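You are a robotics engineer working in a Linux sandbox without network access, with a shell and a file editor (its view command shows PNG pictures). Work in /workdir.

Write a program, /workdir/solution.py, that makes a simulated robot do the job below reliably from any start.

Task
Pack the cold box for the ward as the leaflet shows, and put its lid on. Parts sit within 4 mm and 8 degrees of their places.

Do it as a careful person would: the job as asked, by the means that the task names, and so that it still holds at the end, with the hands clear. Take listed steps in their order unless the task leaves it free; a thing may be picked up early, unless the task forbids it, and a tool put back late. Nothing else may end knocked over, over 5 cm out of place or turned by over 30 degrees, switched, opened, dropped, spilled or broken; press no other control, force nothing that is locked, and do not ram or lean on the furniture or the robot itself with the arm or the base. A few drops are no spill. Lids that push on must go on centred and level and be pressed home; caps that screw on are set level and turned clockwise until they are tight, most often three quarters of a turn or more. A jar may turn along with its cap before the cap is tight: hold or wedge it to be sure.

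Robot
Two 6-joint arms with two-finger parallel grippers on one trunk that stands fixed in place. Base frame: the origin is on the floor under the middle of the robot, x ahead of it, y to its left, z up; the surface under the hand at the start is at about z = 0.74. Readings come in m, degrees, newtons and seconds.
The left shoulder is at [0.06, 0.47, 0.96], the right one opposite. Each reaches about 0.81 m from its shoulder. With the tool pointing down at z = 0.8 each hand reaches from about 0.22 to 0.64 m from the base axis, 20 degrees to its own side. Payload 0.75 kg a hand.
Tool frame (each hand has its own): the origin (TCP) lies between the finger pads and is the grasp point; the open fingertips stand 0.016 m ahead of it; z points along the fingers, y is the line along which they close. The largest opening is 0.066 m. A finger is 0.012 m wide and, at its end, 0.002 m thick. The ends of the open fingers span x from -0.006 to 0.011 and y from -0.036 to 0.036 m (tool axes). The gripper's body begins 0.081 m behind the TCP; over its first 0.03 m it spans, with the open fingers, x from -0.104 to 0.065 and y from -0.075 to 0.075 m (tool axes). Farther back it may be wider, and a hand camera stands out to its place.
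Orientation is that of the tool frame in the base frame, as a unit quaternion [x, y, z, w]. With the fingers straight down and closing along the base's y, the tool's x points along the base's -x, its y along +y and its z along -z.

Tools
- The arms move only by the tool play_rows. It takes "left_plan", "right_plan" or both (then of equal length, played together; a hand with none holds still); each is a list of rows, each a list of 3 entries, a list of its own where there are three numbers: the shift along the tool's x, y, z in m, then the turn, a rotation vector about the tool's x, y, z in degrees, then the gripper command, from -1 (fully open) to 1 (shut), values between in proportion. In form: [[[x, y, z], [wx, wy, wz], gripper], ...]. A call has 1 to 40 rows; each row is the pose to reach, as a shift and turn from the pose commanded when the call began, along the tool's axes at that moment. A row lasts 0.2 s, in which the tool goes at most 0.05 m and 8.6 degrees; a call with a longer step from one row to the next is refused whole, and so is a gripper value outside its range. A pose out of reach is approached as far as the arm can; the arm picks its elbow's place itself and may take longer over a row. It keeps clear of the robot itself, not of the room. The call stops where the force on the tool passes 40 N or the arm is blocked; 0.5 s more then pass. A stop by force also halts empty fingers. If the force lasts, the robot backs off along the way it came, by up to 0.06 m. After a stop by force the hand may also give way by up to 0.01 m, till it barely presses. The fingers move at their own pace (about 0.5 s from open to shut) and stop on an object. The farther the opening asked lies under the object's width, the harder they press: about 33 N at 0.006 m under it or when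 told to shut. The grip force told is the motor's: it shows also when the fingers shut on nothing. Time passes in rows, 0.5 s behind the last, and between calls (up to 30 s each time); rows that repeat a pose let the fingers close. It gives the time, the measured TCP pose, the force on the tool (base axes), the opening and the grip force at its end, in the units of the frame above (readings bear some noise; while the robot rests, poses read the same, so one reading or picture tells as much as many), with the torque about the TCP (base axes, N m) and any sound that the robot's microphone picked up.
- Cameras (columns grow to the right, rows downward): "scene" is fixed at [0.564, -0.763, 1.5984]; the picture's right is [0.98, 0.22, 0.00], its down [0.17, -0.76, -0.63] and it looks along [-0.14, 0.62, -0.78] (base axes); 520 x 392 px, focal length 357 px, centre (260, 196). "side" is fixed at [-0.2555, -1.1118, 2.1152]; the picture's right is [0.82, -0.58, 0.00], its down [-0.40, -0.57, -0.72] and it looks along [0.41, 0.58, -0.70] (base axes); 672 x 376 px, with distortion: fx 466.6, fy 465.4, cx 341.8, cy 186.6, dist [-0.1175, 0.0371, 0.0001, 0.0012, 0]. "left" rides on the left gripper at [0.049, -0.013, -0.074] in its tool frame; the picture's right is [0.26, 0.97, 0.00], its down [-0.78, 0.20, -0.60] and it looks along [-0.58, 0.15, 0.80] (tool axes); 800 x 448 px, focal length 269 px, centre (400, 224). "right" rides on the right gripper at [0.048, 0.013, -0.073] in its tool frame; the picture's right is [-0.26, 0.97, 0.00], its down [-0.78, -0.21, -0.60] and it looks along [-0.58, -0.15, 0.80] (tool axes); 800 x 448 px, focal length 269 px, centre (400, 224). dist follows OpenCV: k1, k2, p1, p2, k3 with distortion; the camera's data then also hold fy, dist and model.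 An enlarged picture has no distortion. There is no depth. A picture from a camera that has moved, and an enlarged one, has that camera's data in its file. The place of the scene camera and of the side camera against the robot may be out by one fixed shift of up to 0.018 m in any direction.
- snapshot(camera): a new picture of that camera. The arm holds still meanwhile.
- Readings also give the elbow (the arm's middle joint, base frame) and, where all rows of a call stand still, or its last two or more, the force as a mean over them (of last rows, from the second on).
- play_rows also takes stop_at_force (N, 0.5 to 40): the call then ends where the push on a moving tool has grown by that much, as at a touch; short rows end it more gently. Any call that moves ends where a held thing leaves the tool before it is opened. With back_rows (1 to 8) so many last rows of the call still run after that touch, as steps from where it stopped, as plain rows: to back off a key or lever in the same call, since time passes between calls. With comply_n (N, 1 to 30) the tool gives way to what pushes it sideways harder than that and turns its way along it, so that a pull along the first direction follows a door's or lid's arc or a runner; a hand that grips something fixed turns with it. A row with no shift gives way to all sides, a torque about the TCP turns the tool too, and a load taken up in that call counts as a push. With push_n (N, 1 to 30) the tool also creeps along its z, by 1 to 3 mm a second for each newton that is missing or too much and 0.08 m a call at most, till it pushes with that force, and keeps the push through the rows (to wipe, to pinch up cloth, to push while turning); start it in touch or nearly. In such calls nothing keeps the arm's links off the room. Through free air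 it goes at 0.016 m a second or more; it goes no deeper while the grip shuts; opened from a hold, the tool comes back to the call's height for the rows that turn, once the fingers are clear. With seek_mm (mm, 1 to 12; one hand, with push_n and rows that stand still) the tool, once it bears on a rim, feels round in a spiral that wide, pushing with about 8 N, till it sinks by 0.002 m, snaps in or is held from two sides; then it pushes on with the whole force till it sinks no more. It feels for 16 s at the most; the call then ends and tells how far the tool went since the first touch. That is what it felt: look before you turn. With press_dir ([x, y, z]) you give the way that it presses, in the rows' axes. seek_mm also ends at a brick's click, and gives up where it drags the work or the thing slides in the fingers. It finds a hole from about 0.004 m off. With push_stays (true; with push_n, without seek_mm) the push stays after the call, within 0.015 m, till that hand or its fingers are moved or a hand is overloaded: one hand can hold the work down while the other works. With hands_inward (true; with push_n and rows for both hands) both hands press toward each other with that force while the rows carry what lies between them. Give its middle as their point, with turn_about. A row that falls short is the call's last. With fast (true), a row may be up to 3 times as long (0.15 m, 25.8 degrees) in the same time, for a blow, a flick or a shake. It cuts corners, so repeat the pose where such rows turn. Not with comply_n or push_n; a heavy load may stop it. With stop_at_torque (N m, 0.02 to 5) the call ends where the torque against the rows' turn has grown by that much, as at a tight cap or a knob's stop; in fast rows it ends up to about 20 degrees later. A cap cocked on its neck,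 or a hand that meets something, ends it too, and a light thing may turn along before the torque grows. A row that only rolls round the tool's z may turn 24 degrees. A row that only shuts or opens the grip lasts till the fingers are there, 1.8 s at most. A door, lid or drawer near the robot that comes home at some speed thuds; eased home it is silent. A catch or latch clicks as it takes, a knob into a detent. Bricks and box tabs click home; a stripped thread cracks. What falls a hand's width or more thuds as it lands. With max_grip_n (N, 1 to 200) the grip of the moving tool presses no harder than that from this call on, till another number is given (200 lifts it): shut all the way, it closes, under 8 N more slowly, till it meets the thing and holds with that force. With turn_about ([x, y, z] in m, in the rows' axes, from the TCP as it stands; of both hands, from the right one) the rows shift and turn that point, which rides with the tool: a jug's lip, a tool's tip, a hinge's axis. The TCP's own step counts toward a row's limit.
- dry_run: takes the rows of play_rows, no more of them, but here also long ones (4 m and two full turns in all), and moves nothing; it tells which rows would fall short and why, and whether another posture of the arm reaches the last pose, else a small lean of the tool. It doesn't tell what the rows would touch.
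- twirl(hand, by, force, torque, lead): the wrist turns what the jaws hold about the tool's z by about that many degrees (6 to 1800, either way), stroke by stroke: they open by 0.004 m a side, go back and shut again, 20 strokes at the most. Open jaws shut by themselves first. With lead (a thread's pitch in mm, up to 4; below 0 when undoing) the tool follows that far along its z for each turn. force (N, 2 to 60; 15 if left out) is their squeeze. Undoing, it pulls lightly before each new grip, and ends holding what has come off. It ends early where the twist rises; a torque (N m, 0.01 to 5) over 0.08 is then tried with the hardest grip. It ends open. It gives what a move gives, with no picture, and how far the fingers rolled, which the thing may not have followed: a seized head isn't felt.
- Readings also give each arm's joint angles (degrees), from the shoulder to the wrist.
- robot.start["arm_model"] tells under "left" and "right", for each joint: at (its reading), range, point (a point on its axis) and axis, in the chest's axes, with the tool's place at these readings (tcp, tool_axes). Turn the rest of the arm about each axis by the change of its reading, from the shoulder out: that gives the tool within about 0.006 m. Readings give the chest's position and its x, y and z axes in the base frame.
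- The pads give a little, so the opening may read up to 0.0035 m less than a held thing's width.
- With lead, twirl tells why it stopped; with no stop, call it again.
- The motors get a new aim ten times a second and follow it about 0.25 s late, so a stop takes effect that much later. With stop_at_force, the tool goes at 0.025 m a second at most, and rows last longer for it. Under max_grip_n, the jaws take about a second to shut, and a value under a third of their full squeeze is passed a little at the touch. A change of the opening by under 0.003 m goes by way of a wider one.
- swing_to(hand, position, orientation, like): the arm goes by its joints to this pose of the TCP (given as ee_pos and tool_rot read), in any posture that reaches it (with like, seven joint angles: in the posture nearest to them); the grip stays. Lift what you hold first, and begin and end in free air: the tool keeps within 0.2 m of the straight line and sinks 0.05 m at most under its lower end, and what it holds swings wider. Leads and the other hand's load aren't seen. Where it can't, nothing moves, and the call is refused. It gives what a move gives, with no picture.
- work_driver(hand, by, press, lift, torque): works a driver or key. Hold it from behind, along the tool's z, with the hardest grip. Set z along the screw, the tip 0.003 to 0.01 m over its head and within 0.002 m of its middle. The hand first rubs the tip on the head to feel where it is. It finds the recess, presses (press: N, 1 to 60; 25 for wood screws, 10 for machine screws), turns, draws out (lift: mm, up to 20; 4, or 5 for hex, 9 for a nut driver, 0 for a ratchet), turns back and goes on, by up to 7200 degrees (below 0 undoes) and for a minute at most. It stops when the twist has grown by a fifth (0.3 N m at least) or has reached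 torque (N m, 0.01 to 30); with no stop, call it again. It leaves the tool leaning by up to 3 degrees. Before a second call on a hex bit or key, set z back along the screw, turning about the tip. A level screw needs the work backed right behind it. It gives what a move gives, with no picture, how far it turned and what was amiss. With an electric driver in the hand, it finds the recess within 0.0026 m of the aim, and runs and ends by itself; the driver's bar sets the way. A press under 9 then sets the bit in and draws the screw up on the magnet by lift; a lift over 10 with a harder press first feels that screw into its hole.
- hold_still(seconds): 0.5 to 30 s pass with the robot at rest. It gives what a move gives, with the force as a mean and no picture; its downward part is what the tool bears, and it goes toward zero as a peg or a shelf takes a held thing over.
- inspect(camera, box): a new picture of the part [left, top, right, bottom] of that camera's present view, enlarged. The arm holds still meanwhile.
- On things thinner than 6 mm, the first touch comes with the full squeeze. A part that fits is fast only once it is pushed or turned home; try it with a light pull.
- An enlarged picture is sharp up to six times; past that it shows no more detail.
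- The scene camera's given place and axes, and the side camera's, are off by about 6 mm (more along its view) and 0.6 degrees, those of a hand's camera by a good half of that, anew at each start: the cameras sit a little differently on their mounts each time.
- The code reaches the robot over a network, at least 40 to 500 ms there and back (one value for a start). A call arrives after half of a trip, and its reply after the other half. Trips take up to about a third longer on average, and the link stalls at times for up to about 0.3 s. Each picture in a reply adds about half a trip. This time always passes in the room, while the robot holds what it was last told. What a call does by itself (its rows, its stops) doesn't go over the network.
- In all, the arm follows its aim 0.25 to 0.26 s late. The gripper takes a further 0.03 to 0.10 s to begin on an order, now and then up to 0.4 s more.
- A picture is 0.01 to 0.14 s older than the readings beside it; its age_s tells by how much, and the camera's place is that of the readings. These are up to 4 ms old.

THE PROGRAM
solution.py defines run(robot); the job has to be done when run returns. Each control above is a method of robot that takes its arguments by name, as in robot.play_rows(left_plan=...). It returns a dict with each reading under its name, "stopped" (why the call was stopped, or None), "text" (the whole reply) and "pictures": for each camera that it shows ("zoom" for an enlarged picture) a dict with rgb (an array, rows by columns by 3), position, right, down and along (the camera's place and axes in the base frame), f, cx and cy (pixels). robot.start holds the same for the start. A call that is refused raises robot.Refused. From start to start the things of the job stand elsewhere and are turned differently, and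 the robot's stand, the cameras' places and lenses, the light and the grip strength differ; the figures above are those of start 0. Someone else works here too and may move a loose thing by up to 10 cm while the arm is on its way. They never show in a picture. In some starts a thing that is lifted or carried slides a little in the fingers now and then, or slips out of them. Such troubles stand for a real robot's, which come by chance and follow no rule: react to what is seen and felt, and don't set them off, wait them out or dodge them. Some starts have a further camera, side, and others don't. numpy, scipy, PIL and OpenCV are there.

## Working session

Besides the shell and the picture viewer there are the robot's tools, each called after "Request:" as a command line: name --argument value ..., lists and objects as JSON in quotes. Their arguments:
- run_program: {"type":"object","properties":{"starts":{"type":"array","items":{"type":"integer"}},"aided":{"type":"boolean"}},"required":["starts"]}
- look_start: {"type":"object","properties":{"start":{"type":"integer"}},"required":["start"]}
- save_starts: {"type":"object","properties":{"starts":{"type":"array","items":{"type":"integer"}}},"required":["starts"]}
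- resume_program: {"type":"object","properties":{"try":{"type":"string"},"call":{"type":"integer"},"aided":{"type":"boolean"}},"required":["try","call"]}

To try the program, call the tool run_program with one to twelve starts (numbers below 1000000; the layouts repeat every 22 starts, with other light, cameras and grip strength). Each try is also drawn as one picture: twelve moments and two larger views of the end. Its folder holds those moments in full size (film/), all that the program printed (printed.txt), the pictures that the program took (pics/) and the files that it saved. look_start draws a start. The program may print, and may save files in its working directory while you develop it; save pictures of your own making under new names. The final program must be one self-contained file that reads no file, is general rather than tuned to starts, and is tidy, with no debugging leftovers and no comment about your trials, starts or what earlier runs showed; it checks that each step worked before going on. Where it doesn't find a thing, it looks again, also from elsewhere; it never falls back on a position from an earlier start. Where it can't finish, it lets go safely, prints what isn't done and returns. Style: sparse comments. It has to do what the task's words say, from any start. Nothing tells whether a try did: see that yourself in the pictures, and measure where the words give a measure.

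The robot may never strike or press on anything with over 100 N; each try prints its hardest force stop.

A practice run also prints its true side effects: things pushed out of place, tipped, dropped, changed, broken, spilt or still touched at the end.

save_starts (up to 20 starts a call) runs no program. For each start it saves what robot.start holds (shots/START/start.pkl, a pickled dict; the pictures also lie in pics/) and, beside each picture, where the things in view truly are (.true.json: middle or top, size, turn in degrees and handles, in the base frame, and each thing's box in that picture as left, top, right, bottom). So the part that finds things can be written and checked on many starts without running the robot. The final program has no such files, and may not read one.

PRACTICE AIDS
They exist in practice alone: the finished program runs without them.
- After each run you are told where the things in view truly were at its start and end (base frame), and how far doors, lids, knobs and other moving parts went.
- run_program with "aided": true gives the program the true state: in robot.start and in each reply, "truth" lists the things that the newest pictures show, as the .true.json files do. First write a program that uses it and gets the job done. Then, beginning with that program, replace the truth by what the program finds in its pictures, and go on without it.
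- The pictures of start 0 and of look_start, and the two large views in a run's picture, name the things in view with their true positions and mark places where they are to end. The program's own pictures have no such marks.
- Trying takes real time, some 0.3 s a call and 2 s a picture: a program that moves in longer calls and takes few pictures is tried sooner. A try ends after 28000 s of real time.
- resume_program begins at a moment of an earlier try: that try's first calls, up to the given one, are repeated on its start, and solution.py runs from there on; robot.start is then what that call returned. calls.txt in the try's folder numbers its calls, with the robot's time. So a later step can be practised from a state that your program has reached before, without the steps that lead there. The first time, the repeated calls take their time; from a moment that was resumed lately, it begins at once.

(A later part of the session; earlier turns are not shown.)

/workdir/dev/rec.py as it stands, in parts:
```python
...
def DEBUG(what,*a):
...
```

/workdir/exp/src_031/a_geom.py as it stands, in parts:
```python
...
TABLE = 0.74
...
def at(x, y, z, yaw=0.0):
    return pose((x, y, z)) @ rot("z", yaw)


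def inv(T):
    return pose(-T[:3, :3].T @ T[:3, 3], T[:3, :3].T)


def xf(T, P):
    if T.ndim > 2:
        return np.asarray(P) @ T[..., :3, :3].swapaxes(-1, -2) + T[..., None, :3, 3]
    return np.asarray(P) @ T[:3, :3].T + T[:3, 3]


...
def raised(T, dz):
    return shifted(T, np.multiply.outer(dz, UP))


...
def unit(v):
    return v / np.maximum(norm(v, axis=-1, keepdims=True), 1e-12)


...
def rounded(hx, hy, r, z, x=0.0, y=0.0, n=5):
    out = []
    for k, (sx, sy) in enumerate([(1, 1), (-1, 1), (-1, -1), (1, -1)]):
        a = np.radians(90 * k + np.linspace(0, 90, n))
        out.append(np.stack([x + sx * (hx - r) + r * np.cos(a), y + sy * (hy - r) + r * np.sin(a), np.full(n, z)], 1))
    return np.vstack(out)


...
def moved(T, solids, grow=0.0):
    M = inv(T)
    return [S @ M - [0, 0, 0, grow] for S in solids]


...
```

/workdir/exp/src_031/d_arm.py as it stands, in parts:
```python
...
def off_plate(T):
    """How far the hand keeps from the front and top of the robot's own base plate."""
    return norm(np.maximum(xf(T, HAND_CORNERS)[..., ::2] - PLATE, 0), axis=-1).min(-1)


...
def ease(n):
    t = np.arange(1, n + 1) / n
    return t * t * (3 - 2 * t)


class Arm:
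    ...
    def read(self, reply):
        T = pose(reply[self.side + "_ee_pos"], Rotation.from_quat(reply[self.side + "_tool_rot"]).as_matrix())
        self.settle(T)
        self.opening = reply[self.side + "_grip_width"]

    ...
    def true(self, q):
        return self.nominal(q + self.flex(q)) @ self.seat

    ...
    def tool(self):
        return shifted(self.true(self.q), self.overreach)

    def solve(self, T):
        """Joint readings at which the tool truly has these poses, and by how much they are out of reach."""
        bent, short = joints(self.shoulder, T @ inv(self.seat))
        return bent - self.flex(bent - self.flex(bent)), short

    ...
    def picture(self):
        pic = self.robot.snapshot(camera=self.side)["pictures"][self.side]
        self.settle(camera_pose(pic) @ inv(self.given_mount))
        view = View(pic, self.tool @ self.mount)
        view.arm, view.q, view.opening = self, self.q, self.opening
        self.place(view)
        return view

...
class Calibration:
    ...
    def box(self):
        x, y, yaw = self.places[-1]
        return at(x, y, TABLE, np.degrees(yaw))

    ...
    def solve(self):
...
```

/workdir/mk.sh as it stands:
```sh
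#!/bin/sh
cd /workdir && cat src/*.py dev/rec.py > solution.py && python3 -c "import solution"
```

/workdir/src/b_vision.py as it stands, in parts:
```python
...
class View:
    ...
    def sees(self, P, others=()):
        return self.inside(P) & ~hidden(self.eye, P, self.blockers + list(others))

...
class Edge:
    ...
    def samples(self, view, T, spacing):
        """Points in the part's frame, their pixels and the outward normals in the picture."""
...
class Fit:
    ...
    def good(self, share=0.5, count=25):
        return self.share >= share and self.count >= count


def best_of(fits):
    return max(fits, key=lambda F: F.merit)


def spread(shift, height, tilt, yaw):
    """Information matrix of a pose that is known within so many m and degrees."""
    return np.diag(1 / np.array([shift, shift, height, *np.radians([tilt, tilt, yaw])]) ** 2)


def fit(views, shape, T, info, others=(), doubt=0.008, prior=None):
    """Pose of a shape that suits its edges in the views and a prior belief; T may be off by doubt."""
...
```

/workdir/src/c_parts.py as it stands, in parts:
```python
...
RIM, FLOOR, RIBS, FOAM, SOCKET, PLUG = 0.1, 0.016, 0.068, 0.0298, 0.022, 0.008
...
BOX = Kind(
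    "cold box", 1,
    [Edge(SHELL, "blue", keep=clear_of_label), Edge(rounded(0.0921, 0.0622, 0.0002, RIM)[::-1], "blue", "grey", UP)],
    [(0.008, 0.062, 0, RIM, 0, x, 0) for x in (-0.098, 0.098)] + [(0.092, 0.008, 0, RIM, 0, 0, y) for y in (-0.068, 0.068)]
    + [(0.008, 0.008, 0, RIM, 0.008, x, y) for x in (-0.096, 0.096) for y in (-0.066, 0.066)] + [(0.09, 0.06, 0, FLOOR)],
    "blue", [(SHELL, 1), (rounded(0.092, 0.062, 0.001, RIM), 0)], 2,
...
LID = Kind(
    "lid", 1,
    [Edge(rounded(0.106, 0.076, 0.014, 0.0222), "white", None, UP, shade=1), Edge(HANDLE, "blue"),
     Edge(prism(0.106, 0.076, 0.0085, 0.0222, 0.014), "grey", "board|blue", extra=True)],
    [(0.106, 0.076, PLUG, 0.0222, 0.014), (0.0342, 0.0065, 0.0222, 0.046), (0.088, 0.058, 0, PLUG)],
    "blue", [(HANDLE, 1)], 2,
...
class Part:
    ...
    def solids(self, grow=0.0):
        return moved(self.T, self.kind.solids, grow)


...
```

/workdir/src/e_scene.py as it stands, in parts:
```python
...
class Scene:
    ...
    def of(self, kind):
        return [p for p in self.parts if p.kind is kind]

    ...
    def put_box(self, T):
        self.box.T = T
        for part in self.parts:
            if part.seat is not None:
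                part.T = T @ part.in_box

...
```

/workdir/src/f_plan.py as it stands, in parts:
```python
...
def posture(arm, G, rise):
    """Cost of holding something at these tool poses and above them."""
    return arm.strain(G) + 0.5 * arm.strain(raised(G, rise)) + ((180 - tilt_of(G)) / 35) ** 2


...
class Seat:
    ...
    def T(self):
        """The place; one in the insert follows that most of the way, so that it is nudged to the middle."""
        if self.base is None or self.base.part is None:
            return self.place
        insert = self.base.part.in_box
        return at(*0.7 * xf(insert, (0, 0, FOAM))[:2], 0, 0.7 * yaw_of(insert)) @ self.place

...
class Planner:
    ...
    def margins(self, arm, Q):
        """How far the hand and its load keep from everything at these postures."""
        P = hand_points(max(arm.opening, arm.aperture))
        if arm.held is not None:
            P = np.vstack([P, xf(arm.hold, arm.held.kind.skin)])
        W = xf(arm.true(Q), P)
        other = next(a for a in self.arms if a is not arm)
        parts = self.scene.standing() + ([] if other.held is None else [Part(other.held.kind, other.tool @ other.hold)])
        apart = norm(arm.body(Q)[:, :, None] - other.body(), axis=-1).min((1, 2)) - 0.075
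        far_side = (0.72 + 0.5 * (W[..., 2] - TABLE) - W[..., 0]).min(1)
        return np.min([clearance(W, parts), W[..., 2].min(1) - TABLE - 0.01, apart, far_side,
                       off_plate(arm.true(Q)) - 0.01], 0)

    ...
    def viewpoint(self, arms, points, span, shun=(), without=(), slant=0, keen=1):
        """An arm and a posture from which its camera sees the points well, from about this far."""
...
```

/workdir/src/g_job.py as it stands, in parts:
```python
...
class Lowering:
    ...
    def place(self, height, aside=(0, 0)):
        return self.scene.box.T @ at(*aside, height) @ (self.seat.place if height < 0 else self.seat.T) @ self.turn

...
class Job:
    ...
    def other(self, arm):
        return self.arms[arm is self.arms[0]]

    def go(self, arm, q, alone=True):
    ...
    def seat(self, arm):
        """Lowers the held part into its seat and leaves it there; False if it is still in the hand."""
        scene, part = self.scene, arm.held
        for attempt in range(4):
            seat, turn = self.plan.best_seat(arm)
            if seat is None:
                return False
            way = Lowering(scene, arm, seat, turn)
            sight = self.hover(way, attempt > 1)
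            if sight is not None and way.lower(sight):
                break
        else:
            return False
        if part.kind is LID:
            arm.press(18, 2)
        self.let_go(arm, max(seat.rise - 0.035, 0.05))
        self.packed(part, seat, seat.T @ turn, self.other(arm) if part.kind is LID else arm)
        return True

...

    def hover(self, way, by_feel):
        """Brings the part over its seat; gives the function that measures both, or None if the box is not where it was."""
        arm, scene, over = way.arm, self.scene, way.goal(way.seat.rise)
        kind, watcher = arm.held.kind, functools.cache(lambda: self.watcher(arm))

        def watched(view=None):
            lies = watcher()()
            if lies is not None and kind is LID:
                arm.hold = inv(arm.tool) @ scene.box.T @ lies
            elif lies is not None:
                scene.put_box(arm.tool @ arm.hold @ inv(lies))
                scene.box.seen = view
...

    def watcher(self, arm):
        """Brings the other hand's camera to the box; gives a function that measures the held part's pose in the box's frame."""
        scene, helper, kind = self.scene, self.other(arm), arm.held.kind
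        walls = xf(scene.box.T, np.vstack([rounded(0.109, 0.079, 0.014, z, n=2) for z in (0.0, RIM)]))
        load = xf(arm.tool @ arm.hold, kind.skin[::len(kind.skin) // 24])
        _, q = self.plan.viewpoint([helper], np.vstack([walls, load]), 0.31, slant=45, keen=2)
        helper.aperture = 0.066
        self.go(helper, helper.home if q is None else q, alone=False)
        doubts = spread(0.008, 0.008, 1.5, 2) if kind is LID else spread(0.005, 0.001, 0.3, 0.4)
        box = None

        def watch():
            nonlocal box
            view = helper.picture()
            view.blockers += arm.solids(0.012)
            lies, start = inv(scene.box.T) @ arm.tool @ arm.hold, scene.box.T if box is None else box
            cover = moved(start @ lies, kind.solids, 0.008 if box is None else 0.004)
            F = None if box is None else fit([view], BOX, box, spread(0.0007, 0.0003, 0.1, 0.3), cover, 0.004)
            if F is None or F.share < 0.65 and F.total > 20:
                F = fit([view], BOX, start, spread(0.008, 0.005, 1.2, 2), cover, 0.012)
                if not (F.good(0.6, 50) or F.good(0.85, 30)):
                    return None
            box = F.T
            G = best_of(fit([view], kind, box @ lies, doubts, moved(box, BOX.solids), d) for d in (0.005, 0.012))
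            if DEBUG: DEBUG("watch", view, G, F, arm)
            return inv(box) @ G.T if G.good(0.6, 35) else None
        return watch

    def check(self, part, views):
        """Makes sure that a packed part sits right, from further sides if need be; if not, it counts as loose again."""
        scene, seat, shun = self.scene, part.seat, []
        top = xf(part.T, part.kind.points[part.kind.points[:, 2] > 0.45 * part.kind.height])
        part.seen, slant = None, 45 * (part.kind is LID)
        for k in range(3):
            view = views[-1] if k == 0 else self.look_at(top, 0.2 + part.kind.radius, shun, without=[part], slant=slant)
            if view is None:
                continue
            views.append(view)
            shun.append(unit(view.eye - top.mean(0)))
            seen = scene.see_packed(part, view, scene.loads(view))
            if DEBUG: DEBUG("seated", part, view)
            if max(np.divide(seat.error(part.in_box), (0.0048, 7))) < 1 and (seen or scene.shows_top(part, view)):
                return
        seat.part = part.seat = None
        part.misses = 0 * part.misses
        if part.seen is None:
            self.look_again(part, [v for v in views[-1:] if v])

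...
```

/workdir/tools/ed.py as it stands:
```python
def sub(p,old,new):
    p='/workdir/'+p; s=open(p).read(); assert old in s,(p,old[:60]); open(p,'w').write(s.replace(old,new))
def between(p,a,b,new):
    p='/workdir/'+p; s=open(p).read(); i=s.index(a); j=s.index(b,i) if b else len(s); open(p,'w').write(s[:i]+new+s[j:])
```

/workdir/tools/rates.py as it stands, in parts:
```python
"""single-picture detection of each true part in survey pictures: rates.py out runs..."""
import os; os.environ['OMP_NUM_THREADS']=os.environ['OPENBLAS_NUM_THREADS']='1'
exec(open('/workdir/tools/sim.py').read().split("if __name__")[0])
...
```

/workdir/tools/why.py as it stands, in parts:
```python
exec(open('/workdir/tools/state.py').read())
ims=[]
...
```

```bash
cd /workdir && cat tools/dbg.py | head -40; cat > /tmp/t3.py <<'E'
import os; os.environ['OMP_NUM_THREADS']=os.environ['OPENBLAS_NUM_THREADS']='1'
exec(open('/workdir/tools/state.py').read())
S,P=load('035_start364')
lid=S.of(LID)[0]; seat=P.seats[-1]
for s in P.seats[:-1]:
    p=[p for p in S.of(s.kind) if p.seat is None][0]; p.seat=s; s.part=p; p.in_box=s.place
def counts(helper,q,arm):
    v=helper.lens; v.q,v.opening=q,.066; helper.place(v); v.blockers+=arm.solids(.012)
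    out=[]
    for kind,T,cover in((BOX,S.box.T,moved(arm.tool@arm.hold,LID.solids,.008)),(LID,arm.tool@arm.hold,S.box.solids())):
        n=0; solids=moved(T,kind.solids,-.0017)+cover
        for e in kind.edges:
            Q,uv,_=e.samples(v,T,4); n+=v.sees(xf(T,Q),solids).sum()
        out.append(n)
    return out
def old(arm):
    walls = xf(S.box.T, np.vstack([rounded(0.109, 0.079, 0.014, z, n=2) for z in (0.0, RIM)]))
    load = xf(arm.tool @ arm.hold, LID.skin[::len(LID.skin) // 24]); return np.vstack([walls,load]),.31
def v1(arm,span=.31,n=4):
    walls = xf(S.box.T, np.vstack([rounded(0.109, 0.079, 0.014, z, n=n) for z in (0.0, 0.0, RIM/2)]))
    load = xf(arm.tool @ arm.hold, LID.skin[::len(LID.skin) // 24]); return np.vstack([walls,load]),span
V={'old':old,'v1':v1,'v1far':lambda a:v1(a,.34),'v1n2':lambda a:v1(a,.31,2),'v1n2far':lambda a:v1(a,.34,2)}
res={k:[] for k in V}
for x,y,yaw in [(x,y,yaw) for x,y in((.3,0),(.31,.01),(.33,.04),(.34,-.04)) for yaw in(-94,-110,-80,-135,-160,10,40)]:
    S.put_box(at(x,y,TABLE,yaw))
    for arm in S.arms[1:]:
        helper=S.arms[arm is S.arms[0]]; helper.q=helper.home; helper.held=None
        c=seat.ease.copy(); ok=np.isfinite(c); c[ok]+=posture(arm,S.box.T@seat.T@LID.grasps[ok],seat.rise); i=np.unravel_index(c.argmin(),c.shape)
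        arm.held,arm.hold=lid,inv(LID.grasps[i]); arm.q=arm.solve(raised(S.box.T@seat.T@LID.grasps[i],seat.rise))[0]; arm.opening=.013
        row=[]
        for k,f in V.items():
            pts,span=f(arm); _,q=P.viewpoint([helper],pts,span,slant=45,keen=2)
            r=counts(helper,q,arm) if q is not None else [0,0]; res[k].append(r); row.append('%s %3d/%3d'%(k,*r))
        print(x,y,yaw,'  '.join(row))
for k in V: print(k,np.min(res[k],0),np.mean(res[k],0))
E
python3 /tmp/t3.py
```

```text
import sys,glob,pickle,json,os
sys.path.insert(0,'/workdir/tools')
exec(''.join(open(f).read() for f in sorted(glob.glob('/workdir/src/*.py'))))
np.set_printoptions(precision=4,suppress=True,linewidth=170)
def draw(view,items,scale=1,others=(),crop=None):
    im=cv2.resize(view.rgb[...,::-1].astype('u1'),None,fx=scale,fy=scale,interpolation=cv2.INTER_CUBIC)
    for shape,T in items:
        P,t,n,w=measure(view,shape,T,3,others); uv=view.project(xf(T,P)); r=np.abs((n*(t-uv)).sum(1))
        for q,ww,rr in zip((uv+.5)*scale-.5,w,r):
            cv2.circle(im,(int(q[0]*16),int(q[1]*16)),14,(0,255,0) if ww>0 and rr<1.3 else (0,0,255),-1,cv2.LINE_AA,4)
    if crop: im=im[crop[1]*scale:crop[3]*scale,crop[0]*scale:crop[2]*scale]
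    return im
def tile(ims,cols,out='/workdir/view/a.png',scale=1):
    ims=[cv2.resize(i,None,fx=scale,fy=scale,interpolation=cv2.INTER_AREA) if scale!=1 else i for i in ims]
    h=max(i.shape[0] for i in ims);w=max(i.shape[1] for i in ims); S=np.zeros(((len(ims)+cols-1)//cols*h,cols*w,3),np.uint8)
    for k,i in enumerate(ims): S[k//cols*h:k//cols*h+i.shape[0],k%cols*w:k%cols*w+i.shape[1]]=i
    cv2.imwrite(out,S)
def logpics(run): return [e for e in pickle.load(open(glob.glob(f'/workdir/runs/{run}*/log.pkl')[0],'rb')) if e['kind']=='pic']
def vrect(view,T,ra,rb,res,grid=.005,ax=(0,1)):
    from rect import rect
    p={'rgb':view.rgb.astype('u1'),'f':view.f,'cx':view.c[0]+.5,'cy':view.c[1]+.5,'position':view.eye,'right':view.T[:3,0],'down':view.T[:3,1],'along':view.T[:3,2]}
    return rect(p,T[:3,3],T[:3,ax[0]],T[:3,ax[1]],ra,rb,res,grid)
def tcp(s,h): return pose(s[h+'_ee_pos'],Rotation.from_quat(s[h+'_tool_rot']).as_matrix())
def shapefit(make,x0,data,sig,rounds=(5,3,3,3),info=None):
    """alternate pose fits and shape updates; data: list of [view,T]"""
    x=np.array(x0,float); info=spread(.02,.02,5,5) if info is None else info
    for reach in rounds:
        sh=make(x); Js=[];rs=[]
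        for i,(v,T) in enumerate(data):
            F=fit([v],sh,T,info,reaches=(reach,)); T=F.T; data[i][1]=T
            solids=moved(T,sh.solids,-.0006); rows=[]
            pert=[make(x+1e-5*np.eye(len(x))[k]) for k in range(len(x))]
            for ie,e in enumerate(sh.edges):
                P,uv,n=e.samples(v,T,3); ok=v.sees(xf(T,P),solids)
                if not ok.any(): continue
                P,uv,n=P[ok],uv[ok],n[ok]; r,sc=find_steps(v,e,uv,n,reach)
                W=xf(T,P); G=np.hstack([n*v.f,-(n*(uv-v.c)).sum(1,keepdims=True)])@v.T[:3,:3].T/v.depth(W)[:,None]
                J=np.hstack([G,np.cross(W-xf(T,sh.centre),G)])
                if e.normal is None: order=cv2.convexHull(v.project(xf(T,e.points)).astype('f4'),returnPoints=False).ravel()
                else: order=np.arange(len(e.points))
0.3 0 -94 old  72/206  v1 123/180  v1far 141/168  v1n2  92/216  v1n2far 120/193
0.3 0 -110 old  47/305  v1 124/180  v1far 132/167  v1n2  90/215  v1n2far 113/192
0.3 0 -80 old  78/192  v1 124/180  v1far 132/167  v1n2  90/215  v1n2far 113/192
0.3 0 -135 old 118/326  v1 106/248  v1far 137/160  v1n2  83/192  v1n2far 141/167
0.3 0 -160 old 123/330  v1 146/168  v1far 139/163  v1n2 165/208  v1n2far 168/281
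0.3 0 10 old 144/217  v1 152/167  v1far 138/160  v1n2 163/204  v1n2far  81/251
0.3 0 40 old 118/310  v1 152/167  v1far 138/160  v1n2 105/203  v1n2far 139/166
0.31 0.01 -94 old  72/206  v1 123/180  v1far 141/168  v1n2  92/216  v1n2far 120/193
0.31 0.01 -110 old  48/305  v1 124/180  v1far 132/167  v1n2  90/215  v1n2far 113/192
0.31 0.01 -80 old  78/192  v1 124/180  v1far 132/167  v1n2  90/215  v1n2far 113/192
0.31 0.01 -135 old 118/326  v1 105/248  v1far 137/160  v1n2  83/192  v1n2far 141/167
0.31 0.01 -160 old 123/330  v1 146/168  v1far 139/163  v1n2 188/322  v1n2far 168/281
0.31 0.01 10 old 144/217  v1 152/167  v1far 138/160  v1n2 163/204  v1n2far  81/251
0.31 0.01 40 old 117/310  v1 153/167  v1far 137/160  v1n2 105/203  v1n2far 139/166
0.33 0.04 -94 old  50/304  v1 123/181  v1far 141/170  v1n2  92/217  v1n2far 120/196
0.33 0.04 -110 old 111/321  v1 124/182  v1far 132/170  v1n2  90/220  v1n2far 113/197
0.33 0.04 -80 old  75/239  v1 124/183  v1far 132/171  v1n2  90/221  v1n2far 113/197
0.33 0.04 -135 old 121/331  v1 105/248  v1far 135/164  v1n2 145/176  v1n2far  83/260
0.33 0.04 -160 old 123/333  v1 146/164  v1far  72/178  v1n2 188/313  v1n2far  85/256
0.33 0.04 10 old 144/221  v1 152/162  v1far 138/157  v1n2 139/172  v1n2far  81/242
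0.33 0.04 40 old  42/244  v1 152/165  v1far 138/159  v1n2  86/202  v1n2far 139/165
0.34 -0.04 -94 old  52/319  v1 123/180  v1far 140/168  v1n2  92/216  v1n2far 120/193
0.34 -0.04 -110 old 111/321  v1 124/180  v1far 132/183  v1n2  56/195  v1n2far 109/190
0.34 -0.04 -80 old  71/205  v1 124/180  v1far 132/167  v1n2  90/215  v1n2far 113/192
0.34 -0.04 -135 old 121/331  v1 106/248  v1far 137/160  v1n2 145/183  v1n2far 141/167
0.34 -0.04 -160 old 123/330  v1 146/168  v1far 138/163  v1n2 188/322  v1n2far 168/281
0.34 -0.04 10 old 144/217  v1 152/167  v1far 137/160  v1n2 163/204  v1n2far  81/251
0.34 -0.04 40 old 118/310  v1 152/167  v1far 138/160  v1n2  86/200  v1n2far 139/166
old [ 42 192] [100.2143 278.5   ]
v1 [105 162] [132.3929 184.1071]
v1far [ 72 157] [134.1071 165.    ]
v1n2 [ 56 172] [116.0357 217.    ]
v1n2far [ 81 165] [119.8214 208.4643]
```

```bash
cd /workdir && cp -r src exp/src_035 && cat > /tmp/e.py <<'E'
exec(open('/workdir/tools/ed.py').read())
g='src/g_job.py'
sub(g,"""        scene, part = self.scene, arm.held
        for attempt in range(4):""","""        scene, part, shun = self.scene, arm.held, []
        for attempt in range(4):""")
sub(g,"self.hover(way, attempt > 1)","self.hover(way, attempt > 1, shun)")
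sub(g,"def hover(self, way, by_feel):","def hover(self, way, by_feel, shun):")
sub(g,"functools.cache(lambda: self.watcher(arm))","functools.cache(lambda: self.watcher(arm, shun))")
between(g,"    def watcher(self, arm):","    def check(self","""    def watcher(self, arm, shun):
        \"\"\"Brings the other hand's camera to the box; gives a function that measures the held part's pose in the box's frame.
        A line of sight that does not serve is added to those to shun.\"\"\"
        scene, helper, kind = self.scene, self.other(arm), arm.held.kind
        walls = xf(scene.box.T, np.vstack([rounded(0.109, 0.079, 0.014, z, n=4) for z in (0.0, 0.0, RIM / 2)]))
        points = np.vstack([walls, xf(arm.tool @ arm.hold, kind.skin[::len(kind.skin) // 24])])
        _, q = self.plan.viewpoint([helper], points, 0.31, shun, slant=45, keen=2)
        helper.aperture = 0.066
        self.go(helper, helper.home if q is None else q, alone=False)
        doubts = spread(0.008, 0.008, 1.5, 2) if kind is LID else spread(0.005, 0.001, 0.3, 0.4)
        box = None

        def watch():
            nonlocal box
            view = helper.picture()
            view.blockers += arm.solids(0.012)
            lies, start = inv(scene.box.T) @ arm.tool @ arm.hold, scene.box.T if box is None else box
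            cover = moved(start @ lies, kind.solids, 0.008 if box is None else 0.004)
            F = None if box is None else fit([view], BOX, box, spread(0.0007, 0.0003, 0.1, 0.3), cover, 0.004)
            steady = F is not None and (F.share >= 0.65 or F.total <= 20)
            if not steady:
                F = fit([view], BOX, start, spread(0.008, 0.005, 1.2, 2), cover, 0.012)
            if steady or F.good(0.6, 50) or F.good(0.85, 30):
                box = F.T
                G = best_of(fit([view], kind, box @ lies, doubts, moved(box, BOX.solids), d) for d in (0.005, 0.012))
                if DEBUG: DEBUG("watch", view, G, F, arm)
                if G.good(0.6, 35):
                    return inv(box) @ G.T
            shun.append(unit(view.eye - points.mean(0)))
        return watch

""")
E
python3 /tmp/e.py && ./mk.sh && cat >> /tmp/t3.py <<'E'
print()
for x,y,yaw in [(.3,0,-94),(.33,0,13),(.33,.04,-160),(.33,.04,-134)]:
  S.put_box(at(x,y,TABLE,yaw))
  for arm in S.arms:
    helper=S.arms[arm is S.arms[0]]; helper.q=helper.home; helper.held=None
    c=seat.ease.copy(); ok=np.isfinite(c); c[ok]+=posture(arm,S.box.T@seat.T@LID.grasps[ok],seat.rise); i=np.unravel_index(c.argmin(),c.shape)
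    arm.held,arm.hold=lid,inv(LID.grasps[i]); arm.q=arm.solve(raised(S.box.T@seat.T@LID.grasps[i],seat.rise))[0]; arm.opening=.013
    for k in('old','v1'):
        pts,span=V[k](arm); shun=[]
        for _ in range(1+2*(k=='v1')):
            _,q=P.viewpoint([helper],pts,span,shun,slant=45,keen=2); e=(helper.true(q)@helper.mount)[:3,3]; s=unit(e-pts.mean(0)); shun.append(s)
            print(x,y,yaw,arm.side,k,'eye',e.round(2),'slant %d'%np.degrees(np.arccos(s[2])),'q',q.round(),counts(helper,q,arm),'margin %.3f'%P.margins(helper,q[None])[0])
E
sed -i 's/^for x,y,yaw in \[(x,y,yaw) for x,y in.*/for x,y,yaw in [(.3,0,-94)]:/' /tmp/t3.py; python3 /tmp/t3.py | tail -33
```

```text
0.3 0 -94 left old eye [ 0.36 -0.24  1.02] slant 53 q [  32.   10.   98.   34.   84. -108.] [np.int64(38), np.int64(264)] margin 0.031
0.3 0 -94 left v1 eye [ 0.42 -0.22  0.98] slant 53 q [  32.   25.   84.   30.   91. -122.] [np.int64(111), np.int64(234)] margin 0.040
0.3 0 -94 left v1 eye [ 0.21 -0.24  0.98] slant 54 q [ 52. -11. 133.  28.  29. -43.] [np.int64(120), np.int64(176)] margin 0.031
0.3 0 -94 left v1 eye [ 0.08 -0.12  0.98] slant 53 q [ 86.   0. 119. -29.  33.  49.] [np.int64(153), np.int64(275)] margin 0.040
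0.3 0 -94 right old eye [0.17 0.21 1.02] slant 53 q [-62. -15. 127. -24.  38.  45.] [np.int64(38), np.int64(310)] margin 0.037
0.3 0 -94 right v1 eye [0.47 0.18 0.98] slant 53 q [-34.  38.  61. -26. 103. 132.] [np.int64(110), np.int64(247)] margin 0.040
0.3 0 -94 right v1 eye [0.16 0.18 1.01] slant 46 q [-69.  -5. 120.  17.  50. -46.] [np.int64(72), np.int64(233)] margin 0.031
0.3 0 -94 right v1 eye [ 0.05 -0.01  0.98] slant 53 q [-94.  23.  87.  38.  58. -79.] [np.int64(200), np.int64(304)] margin 0.040
0.33 0 13 left old eye [ 0.26 -0.23  1.02] slant 53 q [ 44.  -7. 118.  37.  57. -77.] [np.int64(64), np.int64(304)] margin 0.040
0.33 0 13 left v1 eye [ 0.32 -0.25  0.98] slant 53 q [  35.    6.  113.   39.   65. -101.] [np.int64(198), np.int64(303)] margin 0.040
0.33 0 13 left v1 eye [ 0.53 -0.18  0.95] slant 60 q [ 28.  50.  46.  35.  87. -93.] [np.int64(180), np.int64(114)] margin 0.040
0.33 0 13 left v1 eye [ 0.09 -0.05  0.98] slant 53 q [ 87.  11. 105. -35.  44.  66.] [np.int64(122), np.int64(260)] margin 0.040
0.33 0 13 right old eye [0.2  0.16 1.07] slant 41 q [-65.  -2. 103.  -9.  60.  30.] [np.int64(82), np.int64(272)] margin 0.040
0.33 0 13 right v1 eye [0.16 0.12 1.03] slant 41 q [-73.   4. 104.  -0.  51.   5.] [np.int64(115), np.int64(310)] margin 0.032
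0.33 0 13 right v1 eye [0.39 0.25 0.98] slant 53 q [-31.  15.  99. -34.  77. 117.] [np.int64(152), np.int64(271)] margin 0.040
0.33 0 13 right v1 eye [0.24 0.24 0.98] slant 54 q [-48.  -9. 131. -31.  29.  53.] [np.int64(172), np.int64(163)] margin 0.040
0.33 0.04 -160 left old eye [ 0.15 -0.13  1.02] slant 53 q [ 72.  -4. 115.   2.  35.  -2.] [np.int64(66), np.int64(264)] margin 0.040
0.33 0.04 -160 left v1 eye [ 0.32 -0.21  0.98] slant 53 q [ 39.   9. 107.  39.  64. -97.] [np.int64(187), np.int64(285)] margin 0.040
0.33 0.04 -160 left v1 eye [ 0.49 -0.16  0.98] slant 54 q [  32.   44.   52.   34.   93. -102.] [np.int64(149), np.int64(173)] margin 0.040
0.33 0.04 -160 left v1 eye [ 0.15 -0.13  0.98] slant 53 q [ 72.  -0. 120.   3.  27.  -3.] [np.int64(136), np.int64(223)] margin 0.040
0.33 0.04 -160 right old eye [0.15 0.2  1.02] slant 53 q [-69. -17. 129.  -6.  33.  12.] [np.int64(59), np.int64(301)] margin 0.040
0.33 0.04 -160 right v1 eye [0.41 0.25 1.01] slant 46 q [-33.  16.  91. -18.  62.  67.] [np.int64(84), np.int64(251)] margin 0.033
0.33 0.04 -160 right v1 eye [0.2  0.25 0.98] slant 53 q [-53. -14. 136. -36.  35.  66.] [np.int64(199), np.int64(301)] margin 0.040
0.33 0.04 -160 right v1 eye [0.08 0.03 0.98] slant 53 q [-91.  16.  98.  39.  53. -78.] [np.int64(115), np.int64(231)] margin 0.040
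0.33 0.04 -134 left old eye [ 0.39 -0.21  1.02] slant 53 q [  34.   18.   86.   34.   85. -105.] [np.int64(84), np.int64(289)] margin 0.040
0.33 0.04 -134 left v1 eye [ 0.39 -0.2   0.98] slant 53 q [  35.   20.   91.   35.   79. -109.] [np.int64(181), np.int64(273)] margin 0.040
0.33 0.04 -134 left v1 eye [0.08 0.05 0.98] slant 53 q [ 89.  30.  75. -35.  61.  74.] [np.int64(106), np.int64(275)] margin 0.034
0.33 0.04 -134 left v1 eye [ 0.24 -0.2   0.98] slant 54 q [ 52.  -2. 123.  27.  30. -42.] [np.int64(136), np.int64(180)] margin 0.040
0.33 0.04 -134 right old eye [0.26 0.27 1.02] slant 53 q [-38. -12. 124. -37.  58.  86.] [np.int64(53), np.int64(317)] margin 0.040
0.33 0.04 -134 right v1 eye [0.3  0.26 1.01] slant 46 q [-40.  -2. 116.  -8.  47.  27.] [np.int64(103), np.int64(250)] margin 0.037
0.33 0.04 -134 right v1 eye [0.09 0.09 0.98] slant 53 q [-88.   4. 115.  38.  39. -66.] [np.int64(179), np.int64(287)] margin 0.040
0.33 0.04 -134 right v1 eye [0.43 0.27 0.98] slant 54 q [-25.  20.  93. -36.  74. 109.] [np.int64(95), np.int64(176)] margin 0.040
```

View /workdir/start0/pics/000_side.png

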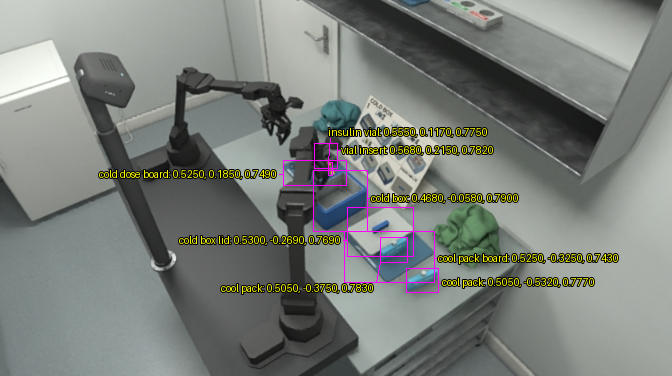

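```bash
cd /workdir && cat > /tmp/e.py <<'E'
exec(open('/workdir/tools/ed.py').read())
sub('src/f_plan.py',"""apart, far_side,
                       off_plate(arm.true(Q)) - 0.01], 0)""","""apart, far_side,
                       W[..., 0].min(1), off_plate(arm.true(Q)) - 0.01], 0)""")
E
python3 /tmp/e.py && ./mk.sh && python3 /tmp/t3.py | tail -33 | grep v1 | cut -c1-120
```

```text
0.3 0 -94 old  72/206  v1 123/180  v1far 141/168  v1n2  92/216  v1n2far 120/193
v1 [123 180] [123. 180.]
v1far [141 168] [141. 168.]
v1n2 [ 92 216] [ 92. 216.]
v1n2far [120 193] [120. 193.]
0.3 0 -94 left v1 eye [ 0.42 -0.22  0.98] slant 53 q [  32.   25.   84.   30.   91. -122.] [np.int64(111), np.int64(234)
0.3 0 -94 left v1 eye [ 0.21 -0.24  0.98] slant 54 q [ 52. -11. 133.  28.  29. -43.] [np.int64(120), np.int64(176)] marg
Traceback (most recent call last):
  File "/tmp/t3.py", line 46, in <module>
    _,q=P.viewpoint([helper],pts,span,shun,slant=45,keen=2); e=(helper.true(q)@helper.mount)[:3,3]; s=unit(e-pts.mean(0)); shun.append(s)
                                                                ~~~~~~~~~~~^^^
  File "<string>", line 829, in true
  File "<string>", line 820, in flex
TypeError: unsupported operand type(s) for *: 'int' and 'NoneType'
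```

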